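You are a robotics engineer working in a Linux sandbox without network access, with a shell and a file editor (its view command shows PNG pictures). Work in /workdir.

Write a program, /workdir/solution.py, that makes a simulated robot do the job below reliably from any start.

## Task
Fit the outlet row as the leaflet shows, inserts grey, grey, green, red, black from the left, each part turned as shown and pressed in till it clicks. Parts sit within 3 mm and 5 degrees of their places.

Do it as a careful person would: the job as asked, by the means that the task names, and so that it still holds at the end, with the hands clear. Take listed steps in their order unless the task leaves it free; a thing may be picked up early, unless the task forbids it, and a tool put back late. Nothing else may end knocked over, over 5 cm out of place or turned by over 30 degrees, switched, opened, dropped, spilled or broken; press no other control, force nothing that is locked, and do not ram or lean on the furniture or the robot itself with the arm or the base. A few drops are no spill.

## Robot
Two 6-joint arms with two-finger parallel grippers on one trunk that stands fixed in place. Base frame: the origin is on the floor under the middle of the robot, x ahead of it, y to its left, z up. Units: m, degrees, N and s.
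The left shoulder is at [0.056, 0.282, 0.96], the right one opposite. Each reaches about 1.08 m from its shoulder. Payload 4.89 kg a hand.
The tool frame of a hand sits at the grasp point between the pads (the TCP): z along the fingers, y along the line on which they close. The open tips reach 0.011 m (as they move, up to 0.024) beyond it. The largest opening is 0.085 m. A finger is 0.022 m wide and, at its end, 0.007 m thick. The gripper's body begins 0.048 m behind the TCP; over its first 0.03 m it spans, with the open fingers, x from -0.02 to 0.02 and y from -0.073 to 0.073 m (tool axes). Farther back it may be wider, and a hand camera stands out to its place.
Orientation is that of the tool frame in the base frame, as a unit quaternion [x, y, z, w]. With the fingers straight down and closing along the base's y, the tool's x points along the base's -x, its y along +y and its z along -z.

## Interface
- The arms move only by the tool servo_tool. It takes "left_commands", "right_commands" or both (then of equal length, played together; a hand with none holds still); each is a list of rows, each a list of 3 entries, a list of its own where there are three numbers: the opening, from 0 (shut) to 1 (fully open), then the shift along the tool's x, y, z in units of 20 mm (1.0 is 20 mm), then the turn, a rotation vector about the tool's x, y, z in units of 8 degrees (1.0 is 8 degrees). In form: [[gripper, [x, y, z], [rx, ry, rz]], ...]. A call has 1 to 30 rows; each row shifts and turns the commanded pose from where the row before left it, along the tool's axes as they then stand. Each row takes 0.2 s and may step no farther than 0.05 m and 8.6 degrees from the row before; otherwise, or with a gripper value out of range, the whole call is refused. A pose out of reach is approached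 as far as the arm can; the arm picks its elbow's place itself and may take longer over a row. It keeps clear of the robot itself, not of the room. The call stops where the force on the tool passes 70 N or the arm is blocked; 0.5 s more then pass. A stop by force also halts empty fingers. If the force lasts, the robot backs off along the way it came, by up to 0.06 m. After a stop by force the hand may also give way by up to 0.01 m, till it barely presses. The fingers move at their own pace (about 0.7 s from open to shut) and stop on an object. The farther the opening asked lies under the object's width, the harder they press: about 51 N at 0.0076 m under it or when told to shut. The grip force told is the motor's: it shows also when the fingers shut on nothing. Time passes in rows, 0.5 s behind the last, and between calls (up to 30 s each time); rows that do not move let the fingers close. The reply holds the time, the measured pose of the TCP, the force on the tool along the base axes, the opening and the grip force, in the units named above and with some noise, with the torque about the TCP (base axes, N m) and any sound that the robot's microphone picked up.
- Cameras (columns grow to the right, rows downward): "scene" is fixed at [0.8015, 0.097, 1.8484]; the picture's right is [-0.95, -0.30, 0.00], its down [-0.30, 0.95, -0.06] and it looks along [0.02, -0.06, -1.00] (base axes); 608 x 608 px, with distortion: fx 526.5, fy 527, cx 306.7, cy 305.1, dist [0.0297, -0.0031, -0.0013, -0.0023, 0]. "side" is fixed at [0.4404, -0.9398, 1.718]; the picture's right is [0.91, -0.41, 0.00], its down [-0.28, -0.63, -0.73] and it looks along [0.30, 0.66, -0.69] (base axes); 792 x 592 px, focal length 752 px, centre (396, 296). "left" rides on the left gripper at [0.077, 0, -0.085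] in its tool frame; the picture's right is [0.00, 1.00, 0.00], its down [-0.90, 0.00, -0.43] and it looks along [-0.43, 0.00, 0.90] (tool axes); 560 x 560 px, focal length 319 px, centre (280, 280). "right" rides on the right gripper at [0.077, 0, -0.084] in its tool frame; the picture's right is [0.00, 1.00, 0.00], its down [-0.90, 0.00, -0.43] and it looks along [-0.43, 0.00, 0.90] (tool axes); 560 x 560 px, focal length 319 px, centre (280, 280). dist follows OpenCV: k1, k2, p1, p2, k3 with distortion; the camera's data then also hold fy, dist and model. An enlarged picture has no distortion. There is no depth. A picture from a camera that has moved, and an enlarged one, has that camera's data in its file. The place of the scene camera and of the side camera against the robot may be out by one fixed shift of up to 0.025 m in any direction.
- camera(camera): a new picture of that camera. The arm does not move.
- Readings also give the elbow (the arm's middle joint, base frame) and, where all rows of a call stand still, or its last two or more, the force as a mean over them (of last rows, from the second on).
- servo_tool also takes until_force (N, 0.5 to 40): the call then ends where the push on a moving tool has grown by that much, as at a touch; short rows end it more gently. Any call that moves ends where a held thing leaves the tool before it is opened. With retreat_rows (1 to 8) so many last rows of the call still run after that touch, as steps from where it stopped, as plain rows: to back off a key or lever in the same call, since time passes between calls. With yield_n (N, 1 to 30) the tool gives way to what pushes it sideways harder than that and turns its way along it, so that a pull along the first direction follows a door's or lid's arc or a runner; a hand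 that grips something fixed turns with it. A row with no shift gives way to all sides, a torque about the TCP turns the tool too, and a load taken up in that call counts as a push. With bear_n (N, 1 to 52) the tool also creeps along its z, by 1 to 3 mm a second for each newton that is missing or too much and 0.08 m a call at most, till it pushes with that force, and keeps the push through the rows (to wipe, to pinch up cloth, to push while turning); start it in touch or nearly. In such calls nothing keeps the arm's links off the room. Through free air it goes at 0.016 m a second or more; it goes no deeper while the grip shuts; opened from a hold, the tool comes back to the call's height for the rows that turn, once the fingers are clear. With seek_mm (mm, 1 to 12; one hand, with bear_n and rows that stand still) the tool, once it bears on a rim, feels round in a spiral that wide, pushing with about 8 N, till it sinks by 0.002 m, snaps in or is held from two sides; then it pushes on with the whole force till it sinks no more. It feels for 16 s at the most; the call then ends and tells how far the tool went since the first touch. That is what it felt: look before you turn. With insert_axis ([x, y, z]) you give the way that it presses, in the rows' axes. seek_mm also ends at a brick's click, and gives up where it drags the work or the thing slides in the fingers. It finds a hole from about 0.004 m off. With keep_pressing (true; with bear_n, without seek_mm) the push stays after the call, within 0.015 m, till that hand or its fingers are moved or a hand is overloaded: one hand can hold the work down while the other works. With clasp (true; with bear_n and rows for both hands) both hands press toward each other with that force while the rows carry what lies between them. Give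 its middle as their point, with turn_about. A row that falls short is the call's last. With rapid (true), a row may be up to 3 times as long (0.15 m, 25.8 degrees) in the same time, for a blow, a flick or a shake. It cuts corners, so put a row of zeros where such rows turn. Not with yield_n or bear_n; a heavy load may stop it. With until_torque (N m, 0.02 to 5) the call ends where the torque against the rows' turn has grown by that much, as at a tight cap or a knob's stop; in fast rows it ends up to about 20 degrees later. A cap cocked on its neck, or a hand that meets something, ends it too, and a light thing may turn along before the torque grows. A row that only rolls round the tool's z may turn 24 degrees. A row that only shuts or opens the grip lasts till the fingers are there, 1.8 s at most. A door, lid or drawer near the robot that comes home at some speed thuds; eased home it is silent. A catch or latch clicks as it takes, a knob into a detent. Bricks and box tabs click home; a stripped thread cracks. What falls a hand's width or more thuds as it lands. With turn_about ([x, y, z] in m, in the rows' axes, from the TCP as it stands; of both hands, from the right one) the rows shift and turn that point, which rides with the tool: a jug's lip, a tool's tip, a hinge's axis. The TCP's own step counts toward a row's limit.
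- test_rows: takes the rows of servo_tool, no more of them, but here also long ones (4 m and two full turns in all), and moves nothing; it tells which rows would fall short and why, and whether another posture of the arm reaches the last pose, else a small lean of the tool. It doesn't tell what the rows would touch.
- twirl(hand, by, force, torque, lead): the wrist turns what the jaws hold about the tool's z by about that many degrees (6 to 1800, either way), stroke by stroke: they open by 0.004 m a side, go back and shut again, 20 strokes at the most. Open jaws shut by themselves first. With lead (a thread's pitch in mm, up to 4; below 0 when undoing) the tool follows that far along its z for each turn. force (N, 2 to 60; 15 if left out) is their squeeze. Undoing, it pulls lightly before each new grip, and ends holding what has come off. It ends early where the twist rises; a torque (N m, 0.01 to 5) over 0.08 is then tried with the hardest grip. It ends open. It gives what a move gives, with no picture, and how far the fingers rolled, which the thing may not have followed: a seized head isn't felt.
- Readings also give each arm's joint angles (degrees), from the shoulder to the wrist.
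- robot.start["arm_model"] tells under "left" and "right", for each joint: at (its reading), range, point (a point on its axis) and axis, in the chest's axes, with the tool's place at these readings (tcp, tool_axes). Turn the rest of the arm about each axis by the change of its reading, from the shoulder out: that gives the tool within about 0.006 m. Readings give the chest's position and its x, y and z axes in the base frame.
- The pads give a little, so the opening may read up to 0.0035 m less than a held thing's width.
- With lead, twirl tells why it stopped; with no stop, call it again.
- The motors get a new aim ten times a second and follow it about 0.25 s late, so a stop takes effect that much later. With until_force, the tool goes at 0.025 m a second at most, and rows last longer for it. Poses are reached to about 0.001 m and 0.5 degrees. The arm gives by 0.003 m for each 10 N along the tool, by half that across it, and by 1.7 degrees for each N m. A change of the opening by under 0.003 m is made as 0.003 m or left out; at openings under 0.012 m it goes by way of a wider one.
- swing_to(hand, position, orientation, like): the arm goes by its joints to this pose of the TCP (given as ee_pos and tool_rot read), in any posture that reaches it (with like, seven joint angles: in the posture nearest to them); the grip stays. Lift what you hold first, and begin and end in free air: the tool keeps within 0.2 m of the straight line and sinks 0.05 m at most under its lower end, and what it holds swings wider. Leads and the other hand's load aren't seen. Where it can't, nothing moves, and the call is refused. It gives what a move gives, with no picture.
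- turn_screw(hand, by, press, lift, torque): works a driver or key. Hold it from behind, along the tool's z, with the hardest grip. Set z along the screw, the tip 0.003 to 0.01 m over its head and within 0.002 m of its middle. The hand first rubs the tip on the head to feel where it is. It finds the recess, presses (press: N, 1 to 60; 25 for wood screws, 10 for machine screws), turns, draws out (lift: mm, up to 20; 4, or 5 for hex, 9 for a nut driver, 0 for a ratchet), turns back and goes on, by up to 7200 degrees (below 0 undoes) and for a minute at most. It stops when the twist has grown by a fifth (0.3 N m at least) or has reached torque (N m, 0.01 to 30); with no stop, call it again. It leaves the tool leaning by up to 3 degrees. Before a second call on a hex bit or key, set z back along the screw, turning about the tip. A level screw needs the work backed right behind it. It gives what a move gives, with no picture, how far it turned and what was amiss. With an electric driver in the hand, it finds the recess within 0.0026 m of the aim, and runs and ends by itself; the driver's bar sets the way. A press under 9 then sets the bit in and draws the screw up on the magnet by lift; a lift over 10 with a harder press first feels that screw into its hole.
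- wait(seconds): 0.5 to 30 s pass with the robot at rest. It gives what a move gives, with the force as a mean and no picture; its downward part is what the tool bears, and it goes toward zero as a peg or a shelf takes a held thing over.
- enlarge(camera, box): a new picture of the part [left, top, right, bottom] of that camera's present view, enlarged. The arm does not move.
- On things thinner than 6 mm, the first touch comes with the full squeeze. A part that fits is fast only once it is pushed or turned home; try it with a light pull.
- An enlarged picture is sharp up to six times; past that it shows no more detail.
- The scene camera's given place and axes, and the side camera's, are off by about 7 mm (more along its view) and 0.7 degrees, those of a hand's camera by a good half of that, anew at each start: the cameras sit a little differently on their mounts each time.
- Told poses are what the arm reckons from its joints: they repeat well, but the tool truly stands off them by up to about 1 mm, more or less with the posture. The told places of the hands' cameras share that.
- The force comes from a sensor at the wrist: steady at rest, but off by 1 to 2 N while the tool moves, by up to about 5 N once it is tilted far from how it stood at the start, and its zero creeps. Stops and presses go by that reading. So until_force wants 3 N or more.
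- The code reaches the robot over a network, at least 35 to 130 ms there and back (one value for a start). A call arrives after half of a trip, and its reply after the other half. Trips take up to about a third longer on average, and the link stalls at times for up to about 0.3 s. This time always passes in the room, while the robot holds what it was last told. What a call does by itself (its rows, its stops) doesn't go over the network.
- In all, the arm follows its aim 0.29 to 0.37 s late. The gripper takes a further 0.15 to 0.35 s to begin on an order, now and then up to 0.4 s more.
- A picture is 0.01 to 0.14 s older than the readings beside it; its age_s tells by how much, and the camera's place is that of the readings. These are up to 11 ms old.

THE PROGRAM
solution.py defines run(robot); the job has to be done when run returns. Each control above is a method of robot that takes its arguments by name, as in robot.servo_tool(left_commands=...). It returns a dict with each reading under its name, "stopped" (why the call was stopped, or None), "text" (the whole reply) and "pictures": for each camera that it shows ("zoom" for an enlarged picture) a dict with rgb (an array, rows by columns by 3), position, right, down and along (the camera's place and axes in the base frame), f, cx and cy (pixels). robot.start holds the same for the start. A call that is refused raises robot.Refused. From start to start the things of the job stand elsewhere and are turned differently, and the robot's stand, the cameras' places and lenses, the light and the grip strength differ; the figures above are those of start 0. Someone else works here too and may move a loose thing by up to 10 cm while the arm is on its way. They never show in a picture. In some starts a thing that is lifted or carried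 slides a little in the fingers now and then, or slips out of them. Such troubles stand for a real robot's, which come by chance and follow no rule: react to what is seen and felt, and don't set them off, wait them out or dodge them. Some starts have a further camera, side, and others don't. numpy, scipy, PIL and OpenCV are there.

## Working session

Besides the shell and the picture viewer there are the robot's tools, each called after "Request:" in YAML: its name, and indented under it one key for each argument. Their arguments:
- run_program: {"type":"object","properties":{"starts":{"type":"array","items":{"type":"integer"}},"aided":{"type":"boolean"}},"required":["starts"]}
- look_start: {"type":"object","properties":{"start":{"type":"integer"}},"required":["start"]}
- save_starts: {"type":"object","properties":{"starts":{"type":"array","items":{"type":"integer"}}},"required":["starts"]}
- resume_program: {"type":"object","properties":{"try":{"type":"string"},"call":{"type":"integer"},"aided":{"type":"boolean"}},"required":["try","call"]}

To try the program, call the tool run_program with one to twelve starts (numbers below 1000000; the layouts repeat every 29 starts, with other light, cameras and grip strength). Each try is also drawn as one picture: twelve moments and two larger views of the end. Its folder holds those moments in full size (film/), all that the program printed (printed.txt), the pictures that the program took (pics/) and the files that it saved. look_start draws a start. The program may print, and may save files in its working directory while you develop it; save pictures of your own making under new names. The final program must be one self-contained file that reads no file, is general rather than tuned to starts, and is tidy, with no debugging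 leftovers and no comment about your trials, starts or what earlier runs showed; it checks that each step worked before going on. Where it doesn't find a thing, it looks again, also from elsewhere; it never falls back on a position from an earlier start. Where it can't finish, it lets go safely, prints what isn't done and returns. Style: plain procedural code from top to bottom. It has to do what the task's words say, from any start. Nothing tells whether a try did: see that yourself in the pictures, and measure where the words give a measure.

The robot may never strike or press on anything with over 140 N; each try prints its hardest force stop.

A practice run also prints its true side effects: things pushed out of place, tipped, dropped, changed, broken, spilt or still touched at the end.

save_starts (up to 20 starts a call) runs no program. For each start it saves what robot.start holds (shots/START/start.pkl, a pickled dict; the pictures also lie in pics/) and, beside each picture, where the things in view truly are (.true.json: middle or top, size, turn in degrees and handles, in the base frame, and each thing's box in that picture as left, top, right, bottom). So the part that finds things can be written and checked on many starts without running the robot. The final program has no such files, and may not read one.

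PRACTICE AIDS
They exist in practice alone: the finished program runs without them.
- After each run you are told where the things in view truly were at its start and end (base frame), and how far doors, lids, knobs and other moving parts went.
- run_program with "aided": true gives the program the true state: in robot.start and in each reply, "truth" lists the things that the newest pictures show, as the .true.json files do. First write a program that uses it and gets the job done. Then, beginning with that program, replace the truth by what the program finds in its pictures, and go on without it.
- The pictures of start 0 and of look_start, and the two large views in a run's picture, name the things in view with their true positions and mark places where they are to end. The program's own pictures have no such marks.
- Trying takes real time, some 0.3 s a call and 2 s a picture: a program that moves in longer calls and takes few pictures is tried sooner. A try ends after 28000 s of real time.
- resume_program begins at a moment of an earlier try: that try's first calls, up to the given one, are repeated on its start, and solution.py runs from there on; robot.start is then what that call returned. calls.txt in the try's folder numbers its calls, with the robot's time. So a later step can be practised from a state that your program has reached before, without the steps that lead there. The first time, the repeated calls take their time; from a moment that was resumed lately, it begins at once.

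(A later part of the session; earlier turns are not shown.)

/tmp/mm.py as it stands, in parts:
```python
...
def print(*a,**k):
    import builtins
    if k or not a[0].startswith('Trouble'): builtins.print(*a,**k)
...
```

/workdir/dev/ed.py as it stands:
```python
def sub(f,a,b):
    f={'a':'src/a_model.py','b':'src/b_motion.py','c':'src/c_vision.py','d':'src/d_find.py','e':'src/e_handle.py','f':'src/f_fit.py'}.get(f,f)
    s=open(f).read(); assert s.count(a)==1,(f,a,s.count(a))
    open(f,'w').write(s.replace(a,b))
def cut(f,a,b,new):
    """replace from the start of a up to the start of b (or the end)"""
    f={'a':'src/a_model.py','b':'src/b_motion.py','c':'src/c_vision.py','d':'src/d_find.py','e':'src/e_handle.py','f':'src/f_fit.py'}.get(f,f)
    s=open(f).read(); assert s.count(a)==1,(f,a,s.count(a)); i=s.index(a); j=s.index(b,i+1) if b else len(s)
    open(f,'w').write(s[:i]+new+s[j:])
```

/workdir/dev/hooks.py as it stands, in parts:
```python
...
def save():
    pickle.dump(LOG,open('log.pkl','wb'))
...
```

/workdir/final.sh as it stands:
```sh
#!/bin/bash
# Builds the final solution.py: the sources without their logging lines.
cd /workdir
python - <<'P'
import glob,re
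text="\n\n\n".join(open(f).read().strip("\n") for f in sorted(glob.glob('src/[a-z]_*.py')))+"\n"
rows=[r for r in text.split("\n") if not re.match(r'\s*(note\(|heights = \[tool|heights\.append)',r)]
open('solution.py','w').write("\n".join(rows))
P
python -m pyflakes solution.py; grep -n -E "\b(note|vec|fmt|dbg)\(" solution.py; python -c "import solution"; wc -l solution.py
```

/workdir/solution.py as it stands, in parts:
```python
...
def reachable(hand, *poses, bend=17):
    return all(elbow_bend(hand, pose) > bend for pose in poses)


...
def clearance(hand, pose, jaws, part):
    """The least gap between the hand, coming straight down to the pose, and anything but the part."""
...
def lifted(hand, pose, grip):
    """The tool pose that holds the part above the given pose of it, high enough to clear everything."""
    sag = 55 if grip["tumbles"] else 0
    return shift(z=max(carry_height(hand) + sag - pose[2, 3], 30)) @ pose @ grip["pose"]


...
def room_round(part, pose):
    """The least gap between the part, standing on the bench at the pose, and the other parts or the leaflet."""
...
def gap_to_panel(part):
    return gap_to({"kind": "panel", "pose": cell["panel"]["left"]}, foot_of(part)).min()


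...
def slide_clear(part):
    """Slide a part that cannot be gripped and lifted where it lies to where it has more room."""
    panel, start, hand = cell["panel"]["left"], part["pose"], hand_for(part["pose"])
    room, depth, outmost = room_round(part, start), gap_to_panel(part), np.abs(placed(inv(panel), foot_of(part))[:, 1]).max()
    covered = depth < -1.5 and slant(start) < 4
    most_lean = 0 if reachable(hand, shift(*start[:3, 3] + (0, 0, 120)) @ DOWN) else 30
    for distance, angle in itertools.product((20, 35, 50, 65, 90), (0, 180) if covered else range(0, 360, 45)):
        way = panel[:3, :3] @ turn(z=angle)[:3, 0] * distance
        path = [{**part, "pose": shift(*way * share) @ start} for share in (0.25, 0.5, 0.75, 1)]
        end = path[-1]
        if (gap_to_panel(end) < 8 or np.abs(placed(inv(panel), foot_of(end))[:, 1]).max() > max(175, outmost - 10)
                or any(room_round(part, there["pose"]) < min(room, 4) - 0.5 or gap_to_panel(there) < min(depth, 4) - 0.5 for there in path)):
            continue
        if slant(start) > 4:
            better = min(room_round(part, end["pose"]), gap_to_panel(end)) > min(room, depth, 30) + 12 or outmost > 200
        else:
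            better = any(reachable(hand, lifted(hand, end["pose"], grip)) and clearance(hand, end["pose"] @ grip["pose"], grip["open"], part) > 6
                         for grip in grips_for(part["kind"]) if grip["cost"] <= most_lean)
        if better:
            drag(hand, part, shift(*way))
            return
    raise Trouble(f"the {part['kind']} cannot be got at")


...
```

```bash
cd /workdir; python - <<'P'
exec(open('dev/ed.py').read())
sub('e','''                or any(room_round(part, there["pose"]) < min(room, 4) - 0.5 or gap_to_panel(there) < min(depth, 4) - 0.5 for there in path)):
''','''                or any(room_round(part, there["pose"]) < min(room, 4) - 0.5 for there in path)
                or any(gap_to_panel(there) < min(depth, 4) - 0.5 for there in path)):
''')
sub('e','''            better = any(reachable(hand, lifted(hand, end["pose"], grip)) and clearance(hand, end["pose"] @ grip["pose"], grip["open"], part) > 6
''','''            better = any(reachable(hand, lifted(hand, end["pose"], grip))
                         and clearance(hand, end["pose"] @ grip["pose"], grip["open"], part) > 6
''')
P
./final.sh 2>&1 | grep -v pyflakes; awk 'length>140{print FILENAME": "FNR": "length}' solution.py; sed -n '/^def put_in/,/^def find/p' solution.py; md5sum solution.py
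```

```text
1650 solution.py
def put_in(goal):
    """Lower the held part into its place, feeling for the way in where it meets the rim, and let go."""
    hand, part, grip = (cell["load"][key] for key in ("hand", "part", "grip"))
    kind, nominal = part["kind"], cell["panel"][hand] @ goal
    above = shift(z=ENTRY[kind] + (12 if kind == "jack" else 20)) @ nominal @ grip["pose"]
    go(hand, lifted(hand, nominal, grip), above)
    for attempt in range(4):
        see_held()
        end = see_goal(goal)
        aim = end @ inv(cell["load"]["held"])
        line_up(hand, shift(z=ENTRY[kind] + 4) @ aim, 0.45, 0.25 if kind in ("insert", "frame") else 0.6)
        sink(hand, ENTRY[kind] + 6, 5)
        short = tool(hand)[2, 3] - aim[2, 3]
        if kind == "jack" or (attempt and short > LET_GO[kind]):
            servo(hand, [tool(hand)] * 3, bear_n=40 if kind == "jack" else 10, seek_mm=3, insert_axis=(-tool(hand)[2, :3]).tolist())
            short = tool(hand)[2, 3] - aim[2, 3]
        if cell["latched"] or short < LET_GO[kind]:
            let_go(30)
            part["pose"] = shift(z=PROUD[kind]) @ end
            return hand
        go(hand, shift(z=above[2, 3] - tool(hand)[2, 3]) @ tool(hand), above)
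    raise Trouble(f"the {kind} does not go in")


def straighten(hand, part, goal):
    """Turn an insert that lies in its box square with the row; once latched it would stay askew and bar the frame."""
    for _ in range(7):
        seen = inspect(hand, "insert", part["pose"], [part["colour"]])
        if not seen:
            raise lost(part, "the insert does not lie in its box")
        part["pose"] = seen["pose"]
        askew = heading(inv(cell["panel"][hand] @ goal) @ part["pose"])
        if abs(askew) < 0.3 or cell["latched"]:
            break
        hand = drag(hand, part, part["pose"] @ turn(z=-askew) @ inv(part["pose"]))
        set_jaws(hand, 75)
    return hand


def press(hand, part):
    """Press the part, ever harder, till it clicks."""
    hand, excess = touch(hand, part)
    if excess > 2.5:
        raise lost(part, f"the {part['kind']} does not lie in its place")
    for force in (18, 28, 38, 46, 52):
        if not cell["latched"]:
            servo(hand, [tool(hand)] * 4, bear_n=force)
    part["presses"] = part.get("presses", 0) + 1
    lift_off(hand)


def find(kind, colour, goal):
c6afda0a1491ec63fb2eb53c93d386b8  solution.py
```

Request:
run_program:
  starts: [181,182,183,184,185,186,187,188,189,190,191,192]

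```text
start 181: the program ran to its end; ended at 994 s after 592 calls; force stops 0; side effects: none; picture: runs/048_start181/film.png
truly, at the start (base frame, m): flush box middle [0.929, 0.284, 0.762], turned -94.0 degrees; flush box middle [0.68, 0.085, 0.762], turned -92.0 degrees; flush box middle [0.696, -0.004, 0.762], turned -86.0 degrees; flush box middle [0.686, -0.104, 0.762], turned -75.0 degrees; flush box middle [1.017, -0.263, 0.762], turned -116.0 degrees; power insert middle [0.713, 0.207, 0.758], turned -9.0 degrees; power insert middle [0.818, 0.431, 0.758], turned -101.0 degrees; charger insert middle [0.815, 0.288, 0.758], turned -101.0 degrees; aerial insert middle [0.966, 0.396, 0.761], turned 9.0 degrees; data insert middle [0.695, 0.395, 0.758], turned -88.0 degrees; network jack middle [0.729, -0.187, 0.748], turned -98.0 degrees; network jack middle [0.658, -0.205, 0.748], turned -64.0 degrees; five-way frame middle [0.951, -0.008, 0.746], turned -91.0 degrees; power cover middle [0.671, -0.42, 0.747], turned -95.0 degrees; power cover middle [0.842, -0.301, 0.747], turned 4.0 degrees; charger cover middle [0.681, -0.287, 0.747], turned -62.0 degrees
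truly, at the end (base frame, m): flush box middle [0.82, 0.142, 0.772], turned -90.0 degrees; flush box middle [0.82, 0.071, 0.772], turned -90.0 degrees; flush box middle [0.82, 0.0, 0.772], turned -90.0 degrees; flush box middle [0.82, -0.071, 0.772], turned -90.0 degrees; flush box middle [0.82, -0.142, 0.772], turned -90.0 degrees; power insert middle [0.82, 0.142, 0.786], turned -90.0 degrees; power insert middle [0.82, 0.071, 0.786], turned -90.0 degrees; charger insert middle [0.82, 0.0, 0.786], turned -90.0 degrees; aerial insert middle [0.82, -0.071, 0.789], turned -90.0 degrees; data insert middle [0.82, -0.142, 0.786], turned -90.0 degrees; network jack middle [0.82, -0.132, 0.807], turned -90.0 degrees; network jack middle [0.82, -0.153, 0.807], turned -90.0 degrees; five-way frame middle [0.82, 0.0, 0.803], turned -90.0 degrees; power cover middle [0.82, 0.071, 0.805], turned -90.0 degrees; power cover middle [0.82, 0.142, 0.805], turned -91.0 degrees; charger cover middle [0.82, 0.0, 0.805], turned -90.0 degrees
Trouble: the box is not where it was.
The row is complete: every part clicked home.

start 182: the program ran to its end; ended at 975 s after 571 calls; force stops 0; side effects: none; picture: runs/048_start182/film.png
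truly, at the start (base frame, m): flush box middle [0.929, 0.286, 0.762], turned -96.0 degrees; flush box middle [0.698, 0.111, 0.762], turned -73.0 degrees; flush box middle [0.686, 0.01, 0.762], turned -82.0 degrees; flush box middle [0.688, -0.095, 0.762], turned -87.0 degrees; flush box middle [0.938, -0.254, 0.762], turned -91.0 degrees; power insert middle [0.699, 0.232, 0.758], turned -1.0 degrees; power insert middle [0.813, 0.431, 0.758], turned -103.0 degrees; charger insert middle [0.826, 0.301, 0.758], turned -66.0 degrees; aerial insert middle [1.045, 0.285, 0.761], turned 33.0 degrees; data insert middle [0.698, 0.361, 0.758], turned -95.0 degrees; network jack middle [0.714, -0.18, 0.748], turned -61.0 degrees; network jack middle [0.647, -0.159, 0.748], turned -99.0 degrees; five-way frame middle [0.947, 0.008, 0.746], turned -88.0 degrees; power cover middle [0.735, -0.416, 0.747], turned -114.0 degrees; power cover middle [0.814, -0.297, 0.747], turned 6.0 degrees; charger cover middle [0.69, -0.289, 0.747], turned -57.0 degrees
truly, at the end (base frame, m): flush box middle [0.82, 0.142, 0.772], turned -90.0 degrees; flush box middle [0.82, 0.071, 0.772], turned -90.0 degrees; flush box middle [0.82, 0.0, 0.772], turned -90.0 degrees; flush box middle [0.82, -0.071, 0.772], turned -90.0 degrees; flush box middle [0.82, -0.142, 0.772], turned -90.0 degrees; power insert middle [0.82, 0.142, 0.786], turned -90.0 degrees; power insert middle [0.82, 0.071, 0.786], turned -90.0 degrees; charger insert middle [0.82, 0.0, 0.786], turned -90.0 degrees; aerial insert middle [0.82, -0.071, 0.789], turned -90.0 degrees; data insert middle [0.82, -0.142, 0.786], turned -90.0 degrees; network jack middle [0.82, -0.132, 0.807], turned -90.0 degrees; network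 jack middle [0.82, -0.153, 0.807], turned -90.0 degrees; five-way frame middle [0.82, 0.0, 0.803], turned -90.0 degrees; power cover middle [0.82, 0.071, 0.805], turned -90.0 degrees; power cover middle [0.82, 0.142, 0.805], turned -89.0 degrees; charger cover middle [0.82, 0.0, 0.805], turned -90.0 degrees
Trouble: the insert is not where it was.
The row is complete: every part clicked home.

start 183: the program ran to its end; ended at 969 s after 587 calls; force stops 0; side effects: none; picture: runs/048_start183/film.png
truly, at the start (base frame, m): flush box middle [0.954, 0.255, 0.762], turned -73.0 degrees; flush box middle [0.697, 0.13, 0.762], turned -73.0 degrees; flush box middle [0.698, 0.026, 0.762], turned -88.0 degrees; flush box middle [0.699, -0.081, 0.762], turned -86.0 degrees; flush box middle [0.949, -0.25, 0.762], turned -116.0 degrees; power insert middle [0.73, 0.265, 0.758], turned 7.0 degrees; power insert middle [0.788, 0.37, 0.758], turned -90.0 degrees; charger insert middle [0.841, 0.279, 0.758], turned -87.0 degrees; aerial insert middle [0.982, 0.386, 0.761], turned 23.0 degrees; data insert middle [0.664, 0.406, 0.758], turned -87.0 degrees; network jack middle [0.712, -0.177, 0.748], turned -61.0 degrees; network jack middle [0.727, -0.245, 0.748], turned -74.0 degrees; five-way frame middle [0.953, -0.001, 0.746], turned -91.0 degrees; power cover middle [0.698, -0.41, 0.747], turned -95.0 degrees; power cover middle [0.789, -0.274, 0.747], turned -22.0 degrees; charger cover middle [0.671, -0.301, 0.747], turned -88.0 degrees
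truly, at the end (base frame, m): flush box middle [0.82, 0.142, 0.772], turned -90.0 degrees; flush box middle [0.82, 0.071, 0.772], turned -90.0 degrees; flush box middle [0.82, 0.0, 0.772], turned -90.0 degrees; flush box middle [0.82, -0.071, 0.772], turned -90.0 degrees; flush box middle [0.82, -0.142, 0.772], turned -90.0 degrees; power insert middle [0.82, 0.142, 0.786], turned -90.0 degrees; power insert middle [0.82, 0.071, 0.786], turned -91.0 degrees; charger insert middle [0.82, 0.0, 0.786], turned -90.0 degrees; aerial insert middle [0.82, -0.071, 0.789], turned -90.0 degrees; data insert middle [0.82, -0.142, 0.786], turned -90.0 degrees; network jack middle [0.82, -0.132, 0.807], turned -90.0 degrees; network jack middle [0.82, -0.153, 0.807], turned -90.0 degrees; five-way frame middle [0.82, 0.0, 0.803], turned -90.0 degrees; power cover middle [0.82, 0.071, 0.805], turned -90.0 degrees; power cover middle [0.82, 0.142, 0.805], turned -90.0 degrees; charger cover middle [0.82, 0.0, 0.805], turned -90.0 degrees
Trouble: the insert slipped out of the fingers.
The row is complete: every part clicked home.

start 184: the program ran to its end; ended at 1081 s after 648 calls; force stops 0; side effects: none; picture: runs/048_start184/film.png
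truly, at the start (base frame, m): flush box middle [0.943, 0.244, 0.762], turned -110.0 degrees; flush box middle [0.69, 0.148, 0.762], turned -100.0 degrees; flush box middle [0.706, -0.013, 0.762], turned -89.0 degrees; flush box middle [0.673, -0.106, 0.762], turned -97.0 degrees; flush box middle [0.955, -0.264, 0.762], turned -93.0 degrees; power insert middle [0.693, 0.261, 0.758], turned -11.0 degrees; power insert middle [0.836, 0.409, 0.758], turned -95.0 degrees; charger insert middle [0.809, 0.234, 0.758], turned -118.0 degrees; aerial insert middle [0.95, 0.357, 0.761], turned 12.0 degrees; data insert middle [0.71, 0.404, 0.758], turned -117.0 degrees; network jack middle [0.647, -0.184, 0.748], turned -82.0 degrees; network jack middle [0.699, -0.203, 0.748], turned -102.0 degrees; five-way frame middle [0.946, -0.011, 0.746], turned -88.0 degrees; power cover middle [0.795, -0.409, 0.747], turned -100.0 degrees; power cover middle [0.852, -0.288, 0.747], turned -5.0 degrees; charger cover middle [0.748, -0.288, 0.747], turned -79.0 degrees
truly, at the end (base frame, m): flush box middle [0.82, 0.142, 0.772], turned -90.0 degrees; flush box middle [0.82, 0.071, 0.772], turned -90.0 degrees; flush box middle [0.82, 0.0, 0.772], turned -90.0 degrees; flush box middle [0.82, -0.071, 0.772], turned -90.0 degrees; flush box middle [0.82, -0.142, 0.772], turned -90.0 degrees; power insert middle [0.82, 0.142, 0.786], turned -90.0 degrees; power insert middle [0.82, 0.071, 0.786], turned -90.0 degrees; charger insert middle [0.82, 0.0, 0.786], turned -90.0 degrees; aerial insert middle [0.82, -0.071, 0.789], turned -90.0 degrees; data insert middle [0.82, -0.142, 0.786], turned -90.0 degrees; network jack middle [0.82, -0.132, 0.807], turned -90.0 degrees;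 network jack middle [0.82, -0.153, 0.807], turned -90.0 degrees; five-way frame middle [0.82, 0.0, 0.803], turned -90.0 degrees; power cover middle [0.82, 0.071, 0.805], turned -90.0 degrees; power cover middle [0.82, 0.142, 0.805], turned -90.0 degrees; charger cover middle [0.82, 0.0, 0.805], turned -90.0 degrees
Trouble: the box is not where it was.
Trouble: the insert slipped out of the fingers.
Trouble: the insert slipped out of the fingers.
Trouble: the jack did not click.
The row is complete: every part clicked home.

start 185: the program ran to its end; ended at 878 s after 521 calls; force stops 0; side effects: none; picture: runs/048_start185/film.png
truly, at the start (base frame, m): flush box middle [0.937, 0.268, 0.762], turned -97.0 degrees; flush box middle [0.686, 0.105, 0.762], turned -99.0 degrees; flush box middle [0.703, -0.012, 0.762], turned -84.0 degrees; flush box middle [0.7, -0.118, 0.762], turned -86.0 degrees; flush box middle [0.941, -0.251, 0.762], turned -78.0 degrees; power insert middle [0.687, 0.233, 0.758], turned 3.0 degrees; power insert middle [0.84, 0.387, 0.758], turned -102.0 degrees; charger insert middle [0.82, 0.27, 0.758], turned -81.0 degrees; aerial insert middle [0.997, 0.365, 0.761], turned 7.0 degrees; data insert middle [0.695, 0.371, 0.758], turned -81.0 degrees; network jack middle [0.842, -0.238, 0.748], turned -115.0 degrees; network jack middle [0.649, -0.233, 0.748], turned -109.0 degrees; five-way frame middle [0.936, -0.003, 0.746], turned -90.0 degrees; power cover middle [0.706, -0.422, 0.747], turned -79.0 degrees; power cover middle [0.798, -0.307, 0.747], turned 9.0 degrees; charger cover middle [0.683, -0.295, 0.747], turned -77.0 degrees
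truly, at the end (base frame, m): flush box middle [0.82, 0.142, 0.772], turned -90.0 degrees; flush box middle [0.82, 0.071, 0.772], turned -90.0 degrees; flush box middle [0.82, 0.0, 0.772], turned -90.0 degrees; flush box middle [0.82, -0.142, 0.772], turned -90.0 degrees; power insert middle [0.82, 0.142, 0.786], turned -90.0 degrees; power insert middle [0.82, 0.071, 0.786], turned -90.0 degrees; charger insert middle [0.82, 0.0, 0.786], turned -90.0 degrees; aerial insert middle [0.82, -0.071, 0.789], turned -90.0 degrees; data insert middle [0.82, -0.142, 0.786], turned -90.0 degrees; network jack middle [0.82, -0.132, 0.807], turned -90.0 degrees; network jack middle [0.82, -0.153, 0.807], turned -90.0 degrees; five-way frame middle [0.82, 0.0, 0.803], turned -90.0 degrees; power cover middle [0.82, 0.071, 0.805], turned -90.0 degrees; power cover middle [0.82, 0.142, 0.805], turned -90.0 degrees; charger cover middle [0.82, 0.0, 0.805], turned -90.0 degrees; aerial cover middle [0.82, -0.071, 0.805], turned -90.0 degrees
The row is complete: every part clicked home.

start 186: the program ran to its end; ended at 985 s after 572 calls; force stops 0; side effects: none; picture: runs/048_start186/film.png
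truly, at the start (base frame, m): flush box middle [0.967, 0.261, 0.762], turned -69.0 degrees; flush box middle [0.691, 0.112, 0.762], turned -90.0 degrees; flush box middle [0.708, -0.007, 0.762], turned -90.0 degrees; flush box middle [0.697, -0.102, 0.762], turned -97.0 degrees; flush box middle [0.936, -0.232, 0.762], turned -80.0 degrees; power insert middle [0.681, 0.212, 0.758], turned -1.0 degrees; power insert middle [0.869, 0.415, 0.758], turned -70.0 degrees; charger insert middle [0.824, 0.258, 0.758], turned -75.0 degrees; aerial insert middle [1.005, 0.39, 0.761], turned 12.0 degrees; data insert middle [0.694, 0.423, 0.758], turned -89.0 degrees; network jack middle [0.686, -0.175, 0.748], turned -101.0 degrees; network jack middle [0.721, -0.185, 0.748], turned -102.0 degrees; five-way frame middle [0.947, 0.011, 0.746], turned -91.0 degrees; power cover middle [0.725, -0.435, 0.747], turned -108.0 degrees; power cover middle [0.792, -0.311, 0.747], turned 16.0 degrees; charger cover middle [0.705, -0.291, 0.747], turned -95.0 degrees
truly, at the end (base frame, m): flush box middle [0.82, 0.142, 0.772], turned -90.0 degrees; flush box middle [0.82, 0.071, 0.772], turned -90.0 degrees; flush box middle [0.82, 0.0, 0.772], turned -90.0 degrees; flush box middle [0.82, -0.071, 0.772], turned -90.0 degrees; flush box middle [0.82, -0.142, 0.772], turned -90.0 degrees; power insert middle [0.82, 0.142, 0.786], turned -90.0 degrees; power insert middle [0.82, 0.071, 0.786], turned -90.0 degrees; charger insert middle [0.82, 0.0, 0.786], turned -90.0 degrees; aerial insert middle [0.82, -0.071, 0.789], turned -90.0 degrees; data insert middle [0.82, -0.142, 0.786], turned -90.0 degrees; network jack middle [0.82, -0.132, 0.807], turned -90.0 degrees; network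 jack middle [0.82, -0.153, 0.807], turned -90.0 degrees; five-way frame middle [0.82, 0.0, 0.803], turned -90.0 degrees; power cover middle [0.82, 0.071, 0.805], turned -90.0 degrees; power cover middle [0.82, 0.142, 0.805], turned -90.0 degrees; charger cover middle [0.82, 0.0, 0.805], turned -91.0 degrees
Trouble: the jack did not click.
Trouble: the cover is not where it was.
The row is complete: every part clicked home.

start 187: the program ran to its end; ended at 931 s after 569 calls; force stops 0; side effects: none; picture: runs/048_start187/film.png
truly, at the start (base frame, m): flush box middle [0.957, 0.236, 0.762], turned -96.0 degrees; flush box middle [0.672, 0.11, 0.762], turned -83.0 degrees; flush box middle [0.697, 0.012, 0.762], turned -89.0 degrees; flush box middle [0.709, -0.08, 0.762], turned -91.0 degrees; flush box middle [0.949, -0.266, 0.762], turned -68.0 degrees; power insert middle [0.67, 0.235, 0.758], turned -13.0 degrees; power insert middle [0.785, 0.407, 0.758], turned -56.0 degrees; charger insert middle [0.836, 0.295, 0.758], turned -113.0 degrees; aerial insert middle [0.941, 0.415, 0.761], turned 5.0 degrees; data insert middle [0.681, 0.386, 0.758], turned -92.0 degrees; network jack middle [0.72, -0.148, 0.748], turned -99.0 degrees; network jack middle [0.701, -0.204, 0.748], turned -58.0 degrees; five-way frame middle [0.941, -0.014, 0.746], turned -92.0 degrees; power cover middle [0.73, -0.412, 0.747], turned -56.0 degrees; power cover middle [0.795, -0.321, 0.747], turned -10.0 degrees; charger cover middle [0.706, -0.296, 0.747], turned -103.0 degrees
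truly, at the end (base frame, m): flush box middle [0.82, 0.142, 0.772], turned -90.0 degrees; flush box middle [0.82, 0.071, 0.772], turned -90.0 degrees; flush box middle [0.82, 0.0, 0.772], turned -90.0 degrees; flush box middle [0.82, -0.142, 0.772], turned -90.0 degrees; power insert middle [0.82, 0.142, 0.786], turned -90.0 degrees; power insert middle [0.82, 0.071, 0.786], turned -90.0 degrees; charger insert middle [0.82, 0.0, 0.786], turned -90.0 degrees; aerial insert middle [0.82, -0.071, 0.789], turned -90.0 degrees; data insert middle [0.82, -0.142, 0.786], turned -90.0 degrees; network jack middle [0.82, -0.132, 0.807], turned -90.0 degrees; network jack middle [0.82, -0.152, 0.807], turned -90.0 degrees; five-way frame middle [0.82, 0.0, 0.803], turned -90.0 degrees; power cover middle [0.82, 0.071, 0.805], turned -90.0 degrees; power cover middle [0.82, 0.142, 0.805], turned -90.0 degrees; charger cover middle [0.82, 0.0, 0.805], turned -91.0 degrees; aerial cover middle [0.82, -0.071, 0.805], turned -90.0 degrees
Trouble: the cover does not lie in its place.
The row is complete: every part clicked home.

start 188: the program ran to its end; ended at 980 s after 578 calls; force stops 0; side effects: none; picture: runs/048_start188/film.png
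truly, at the start (base frame, m): flush box middle [0.949, 0.265, 0.762], turned -93.0 degrees; flush box middle [0.707, 0.099, 0.762], turned -85.0 degrees; flush box middle [0.692, -0.013, 0.762], turned -94.0 degrees; flush box middle [0.702, -0.112, 0.762], turned -90.0 degrees; flush box middle [0.935, -0.256, 0.762], turned -79.0 degrees; power insert middle [0.672, 0.202, 0.758], turned 2.0 degrees; power insert middle [0.852, 0.416, 0.758], turned -76.0 degrees; charger insert middle [0.831, 0.282, 0.758], turned -69.0 degrees; aerial insert middle [1.024, 0.371, 0.761], turned -31.0 degrees; data insert middle [0.713, 0.41, 0.758], turned -93.0 degrees; network jack middle [0.676, -0.171, 0.748], turned -98.0 degrees; network jack middle [0.714, -0.228, 0.748], turned -57.0 degrees; five-way frame middle [0.945, 0.003, 0.746], turned -88.0 degrees; power cover middle [0.722, -0.414, 0.747], turned -64.0 degrees; power cover middle [0.753, -0.29, 0.747], turned 15.0 degrees; charger cover middle [0.669, -0.299, 0.747], turned -84.0 degrees
truly, at the end (base frame, m): flush box middle [0.82, 0.142, 0.772], turned -90.0 degrees; flush box middle [0.82, 0.071, 0.772], turned -90.0 degrees; flush box middle [0.82, 0.0, 0.772], turned -90.0 degrees; flush box middle [0.82, -0.071, 0.772], turned -90.0 degrees; flush box middle [0.82, -0.142, 0.772], turned -90.0 degrees; power insert middle [0.82, 0.071, 0.786], turned -90.0 degrees; charger insert middle [0.82, 0.0, 0.786], turned -90.0 degrees; aerial insert middle [0.82, -0.071, 0.789], turned -90.0 degrees; data insert middle [0.82, -0.142, 0.786], turned -90.0 degrees; network jack middle [0.82, -0.132, 0.807], turned -89.0 degrees; network jack middle [0.82, -0.153, 0.807], turned -90.0 degrees; five-way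 frame middle [0.82, 0.0, 0.803], turned -90.0 degrees; power cover middle [0.82, 0.071, 0.805], turned -90.0 degrees; power cover middle [0.82, 0.142, 0.805], turned -90.0 degrees; charger cover middle [0.82, 0.0, 0.805], turned -90.0 degrees; aerial cover middle [0.82, -0.071, 0.805], turned -90.0 degrees
Trouble: the jack did not click.
The row is complete: every part clicked home.

start 189: the program ran to its end; ended at 1010 s after 603 calls; force stops 0; side effects: none; picture: runs/048_start189/film.png
truly, at the start (base frame, m): flush box middle [0.931, 0.261, 0.762], turned -104.0 degrees; flush box middle [0.703, 0.11, 0.762], turned -92.0 degrees; flush box middle [0.697, -0.001, 0.762], turned -73.0 degrees; flush box middle [0.674, -0.104, 0.762], turned -93.0 degrees; flush box middle [0.953, -0.28, 0.762], turned -98.0 degrees; power insert middle [0.682, 0.291, 0.758], turned 19.0 degrees; power insert middle [0.814, 0.422, 0.758], turned -82.0 degrees; charger insert middle [0.816, 0.288, 0.758], turned -99.0 degrees; aerial insert middle [0.931, 0.366, 0.761], turned -20.0 degrees; data insert middle [0.675, 0.42, 0.758], turned -82.0 degrees; network jack middle [0.666, -0.196, 0.748], turned -96.0 degrees; network jack middle [0.72, -0.231, 0.748], turned -92.0 degrees; five-way frame middle [0.945, 0.003, 0.746], turned -93.0 degrees; power cover middle [0.682, -0.4, 0.747], turned -65.0 degrees; power cover middle [0.799, -0.275, 0.747], turned 2.0 degrees; charger cover middle [0.699, -0.285, 0.747], turned -85.0 degrees
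truly, at the end (base frame, m): flush box middle [0.82, 0.142, 0.772], turned -90.0 degrees; flush box middle [0.82, 0.071, 0.772], turned -90.0 degrees; flush box middle [0.82, 0.0, 0.772], turned -90.0 degrees; flush box middle [0.82, -0.071, 0.772], turned -90.0 degrees; flush box middle [0.82, -0.142, 0.772], turned -90.0 degrees; power insert middle [0.82, 0.142, 0.786], turned -90.0 degrees; power insert middle [0.82, 0.071, 0.786], turned -90.0 degrees; charger insert middle [0.82, 0.0, 0.786], turned -90.0 degrees; aerial insert middle [0.82, -0.071, 0.789], turned -90.0 degrees; data insert middle [0.82, -0.142, 0.786], turned -90.0 degrees; network jack middle [0.82, -0.132, 0.807], turned -90.0 degrees; network jack middle [0.82, -0.153, 0.807], turned -90.0 degrees; five-way frame middle [0.82, 0.0, 0.803], turned -90.0 degrees; power cover middle [0.82, 0.071, 0.805], turned -90.0 degrees; power cover middle [0.82, 0.142, 0.805], turned -89.0 degrees; charger cover middle [0.82, 0.0, 0.805], turned -90.0 degrees
Trouble: the insert is not where it was.
Trouble: the jack did not click.
The row is complete: every part clicked home.

start 190: the program ran to its end; ended at 1314 s after 757 calls; force stops 0; side effects: none; picture: runs/048_start190/film.png
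truly, at the start (base frame, m): flush box middle [0.935, 0.273, 0.762], turned -57.0 degrees; flush box middle [0.692, 0.138, 0.762], turned -103.0 degrees; flush box middle [0.696, -0.005, 0.762], turned -111.0 degrees; flush box middle [0.685, -0.108, 0.762], turned -98.0 degrees; flush box middle [0.942, -0.264, 0.762], turned -110.0 degrees; power insert middle [0.7, 0.24, 0.758], turned 6.0 degrees; power insert middle [0.887, 0.423, 0.758], turned -76.0 degrees; charger insert middle [0.832, 0.264, 0.758], turned -86.0 degrees; aerial insert middle [1.05, 0.244, 0.761], turned -13.0 degrees; data insert middle [0.712, 0.41, 0.758], turned -109.0 degrees; network jack middle [0.823, -0.228, 0.748], turned -120.0 degrees; network jack middle [0.72, -0.225, 0.748], turned -112.0 degrees; five-way frame middle [0.942, -0.001, 0.746], turned -91.0 degrees; power cover middle [0.721, -0.432, 0.747], turned -87.0 degrees; power cover middle [0.839, -0.315, 0.747], turned 12.0 degrees; charger cover middle [0.698, -0.295, 0.747], turned -119.0 degrees
truly, at the end (base frame, m): flush box middle [0.82, 0.142, 0.772], turned -90.0 degrees; flush box middle [0.82, 0.071, 0.772], turned -90.0 degrees; flush box middle [0.82, 0.0, 0.772], turned -90.0 degrees; flush box middle [0.82, -0.071, 0.772], turned -90.0 degrees; flush box middle [0.82, -0.142, 0.772], turned -90.0 degrees; power insert middle [0.82, 0.142, 0.786], turned -90.0 degrees; power insert middle [0.82, 0.071, 0.786], turned -90.0 degrees; charger insert middle [0.82, 0.0, 0.786], turned -90.0 degrees; aerial insert middle [0.82, -0.071, 0.789], turned -90.0 degrees; data insert middle [0.82, -0.142, 0.786], turned -90.0 degrees; network jack middle [0.82, -0.132, 0.807], turned -90.0 degrees; network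 jack middle [0.82, -0.153, 0.807], turned -89.0 degrees; five-way frame middle [0.82, 0.0, 0.803], turned -90.0 degrees; power cover middle [0.82, 0.071, 0.805], turned -90.0 degrees; power cover middle [0.82, 0.142, 0.805], turned -90.0 degrees; charger cover middle [0.82, 0.0, 0.805], turned -91.0 degrees
Trouble: the box slipped out of the fingers.
Trouble: the insert slipped out of the fingers.
Trouble: the cover slipped out of the fingers.
Trouble: the cover slipped out of the fingers.
Trouble: the cover slipped out of the fingers.
The row is complete: every part clicked home.

start 191: the program ran to its end; ended at 915 s after 544 calls; force stops 0; side effects: none; picture: runs/048_start191/film.png
truly, at the start (base frame, m): flush box middle [0.947, 0.263, 0.762], turned -92.0 degrees; flush box middle [0.689, 0.153, 0.762], turned -95.0 degrees; flush box middle [0.697, 0.016, 0.762], turned -92.0 degrees; flush box middle [0.698, -0.106, 0.762], turned -79.0 degrees; flush box middle [0.926, -0.252, 0.762], turned -79.0 degrees; power insert middle [0.684, 0.271, 0.758], turned 17.0 degrees; power insert middle [0.857, 0.433, 0.758], turned -103.0 degrees; charger insert middle [0.836, 0.306, 0.758], turned -75.0 degrees; aerial insert middle [0.978, 0.384, 0.761], turned -4.0 degrees; data insert middle [0.685, 0.413, 0.758], turned -75.0 degrees; network jack middle [0.773, -0.252, 0.748], turned -85.0 degrees; network jack middle [0.666, -0.173, 0.748], turned -68.0 degrees; five-way frame middle [0.944, 0.012, 0.746], turned -89.0 degrees; power cover middle [0.679, -0.419, 0.747], turned -59.0 degrees; power cover middle [0.833, -0.243, 0.747], turned -18.0 degrees; charger cover middle [0.669, -0.309, 0.747], turned -94.0 degrees
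truly, at the end (base frame, m): flush box middle [0.82, 0.142, 0.772], turned -90.0 degrees; flush box middle [0.82, 0.071, 0.772], turned -90.0 degrees; flush box middle [0.82, 0.0, 0.772], turned -90.0 degrees; flush box middle [0.82, -0.071, 0.772], turned -90.0 degrees; flush box middle [0.82, -0.142, 0.772], turned -90.0 degrees; power insert middle [0.82, 0.142, 0.786], turned -90.0 degrees; power insert middle [0.82, 0.071, 0.786], turned -90.0 degrees; charger insert middle [0.82, 0.0, 0.786], turned -90.0 degrees; aerial insert middle [0.82, -0.071, 0.789], turned -90.0 degrees; data insert middle [0.82, -0.142, 0.786], turned -90.0 degrees; network jack middle [0.82, -0.132, 0.807], turned -90.0 degrees; network jack middle [0.82, -0.153, 0.807], turned -90.0 degrees; five-way frame middle [0.82, 0.0, 0.803], turned -90.0 degrees; power cover middle [0.82, 0.071, 0.805], turned -90.0 degrees; power cover middle [0.82, 0.142, 0.805], turned -90.0 degrees; charger cover middle [0.82, 0.0, 0.805], turned -90.0 degrees
The row is complete: every part clicked home.

start 192: the program ran to its end; ended at 1045 s after 586 calls; force stops 0; side effects: none; picture: runs/048_start192/film.png
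truly, at the start (base frame, m): flush box middle [0.923, 0.29, 0.762], turned -60.0 degrees; flush box middle [0.689, 0.091, 0.762], turned -99.0 degrees; flush box middle [0.707, -0.004, 0.762], turned -87.0 degrees; flush box middle [0.711, -0.107, 0.762], turned -87.0 degrees; flush box middle [0.926, -0.253, 0.762], turned -78.0 degrees; power insert middle [0.718, 0.223, 0.758], turned -28.0 degrees; power insert middle [0.866, 0.413, 0.758], turned -110.0 degrees; charger insert middle [0.819, 0.302, 0.758], turned -99.0 degrees; aerial insert middle [0.975, 0.397, 0.761], turned 12.0 degrees; data insert middle [0.677, 0.365, 0.758], turned -90.0 degrees; network jack middle [0.701, -0.178, 0.748], turned -96.0 degrees; network jack middle [0.649, -0.184, 0.748], turned -94.0 degrees; five-way frame middle [0.938, -0.009, 0.746], turned -91.0 degrees; power cover middle [0.738, -0.432, 0.747], turned -122.0 degrees; power cover middle [0.819, -0.289, 0.747], turned -23.0 degrees; charger cover middle [0.731, -0.288, 0.747], turned -110.0 degrees
truly, at the end (base frame, m): flush box middle [0.82, 0.142, 0.772], turned -90.0 degrees; flush box middle [0.82, 0.071, 0.772], turned -90.0 degrees; flush box middle [0.82, 0.0, 0.772], turned -90.0 degrees; flush box middle [0.82, -0.071, 0.772], turned -90.0 degrees; flush box middle [0.82, -0.142, 0.772], turned -90.0 degrees; power insert middle [0.82, 0.142, 0.786], turned -90.0 degrees; power insert middle [0.82, 0.071, 0.786], turned -90.0 degrees; charger insert middle [0.82, 0.0, 0.786], turned -90.0 degrees; aerial insert middle [0.82, -0.071, 0.789], turned -90.0 degrees; data insert middle [0.82, -0.142, 0.786], turned -90.0 degrees; network jack middle [0.82, -0.132, 0.807], turned -90.0 degrees;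 network jack middle [0.82, -0.153, 0.807], turned -90.0 degrees; five-way frame middle [0.82, 0.0, 0.803], turned -90.0 degrees; power cover middle [0.82, 0.071, 0.805], turned -91.0 degrees; power cover middle [0.82, 0.142, 0.805], turned -90.0 degrees; charger cover middle [0.82, 0.0, 0.805], turned -90.0 degrees
Trouble: the cover slipped out of the fingers.
Trouble: the cover does not lie in its place.
The row is complete: every part clicked home.
```

```bash
cd /workdir; md5sum solution.py runs/048_start181/solution.py; ls runs/048_start181 runs/048_start181/film; python - <<'P'
from PIL import Image
import glob
f=sorted(glob.glob('/workdir/runs/048_start181/film/*'))
for x in f[-4:]: print(x, Image.open(x).size if x.endswith(('png','jpg')) else '')
P
cat runs/048_start*/printed.txt | sort | uniq -c; grep -c slipped runs/048_start*/printed.txt
```

```text
c6afda0a1491ec63fb2eb53c93d386b8  solution.py
c6afda0a1491ec63fb2eb53c93d386b8  runs/048_start181/solution.py
runs/048_start181:
calls.txt
film
film.png
pics
printed.txt
solution.py

runs/048_start181/film:
00_0s.png
01_38s.png
02_73s.png
03_111s.png
04_155s.png
05_219s.png
06_344s.png
07_476s.png
08_620s.png
09_732s.png
10_856s.png
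11_994s.png
/workdir/runs/048_start181/film/08_620s.png (640, 400)
/workdir/runs/048_start181/film/09_732s.png (640, 400)
/workdir/runs/048_start181/film/10_856s.png (640, 400)
/workdir/runs/048_start181/film/11_994s.png (640, 400)
     12 The row is complete: every part clicked home.
      2 Trouble: the box is not where it was.
      1 Trouble: the box slipped out of the fingers.
      2 Trouble: the cover does not lie in its place.
      1 Trouble: the cover is not where it was.
      4 Trouble: the cover slipped out of the fingers.
      2 Trouble: the insert is not where it was.
      4 Trouble: the insert slipped out of the fingers.
      4 Trouble: the jack did not click.
runs/048_start181/printed.txt:0
runs/048_start182/printed.txt:0
runs/048_start183/printed.txt:1
runs/048_start184/printed.txt:2
runs/048_start185/printed.txt:0
runs/048_start186/printed.txt:0
runs/048_start187/printed.txt:0
runs/048_start188/printed.txt:0
runs/048_start189/printed.txt:0
runs/048_start190/printed.txt:5
runs/048_start191/printed.txt:0
runs/048_start192/printed.txt:1
```

```bash
cd /workdir; python - <<'P'
from PIL import Image,ImageDraw
import glob
im=Image.new('RGB',(4*400,3*400))
for k,s in enumerate(range(181,193)):
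    a=Image.open(sorted(glob.glob(f'runs/048_start{s}/film/*'))[-1]).convert('RGB').crop((120,0,520,400))
    ImageDraw.Draw(a).text((4,4),str(s),fill=(255,255,0)); im.paste(a,((k%4)*400,(k//4)*400))
im.save('/tmp/m.png')
# the last close view of each try
im=Image.new('RGB',(4*400,3*400))
for k,s in enumerate(range(181,193)):
    a=Image.open(sorted(glob.glob(f'runs/048_start{s}/pics/*_zoom.png'))[-1]).convert('RGB').resize((400,400))
    ImageDraw.Draw(a).text((4,4),str(s),fill=(255,255,0)); im.paste(a,((k%4)*400,(k//4)*400))
im.save('/tmp/m2.png')
P
```

```text
(no output)
```

View /tmp/m.png

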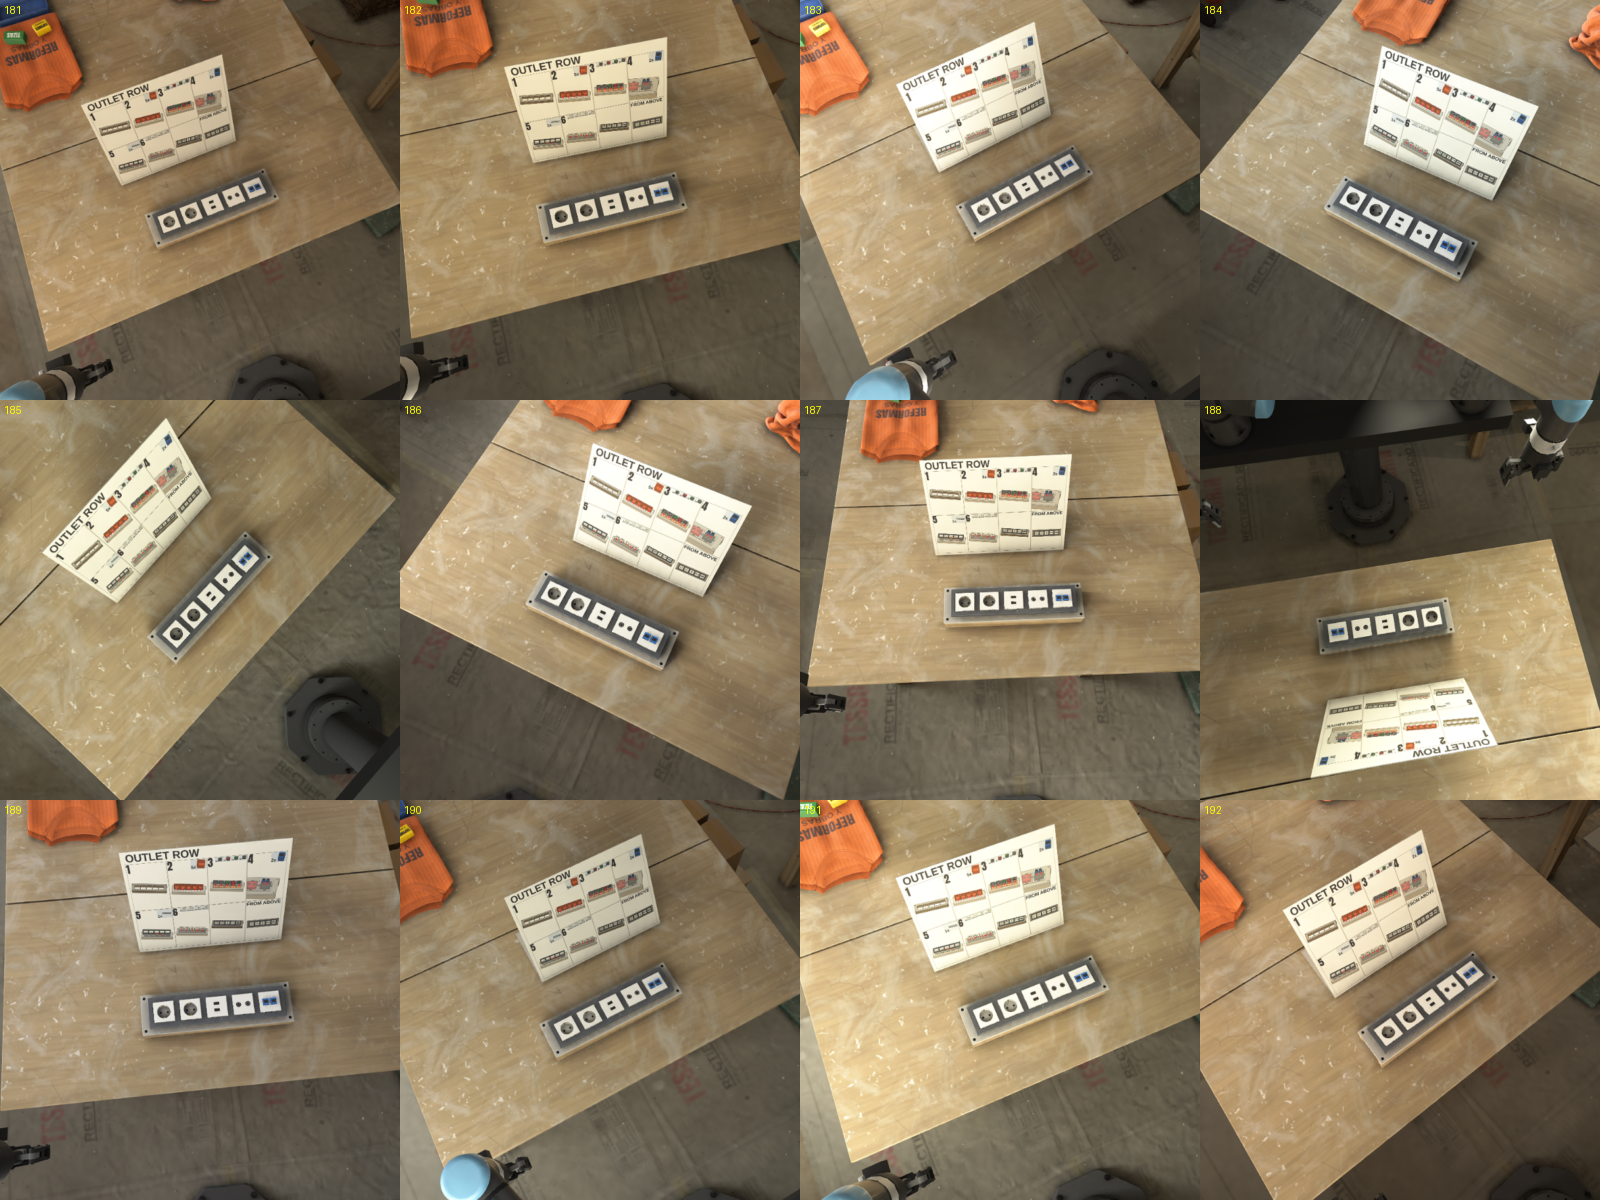

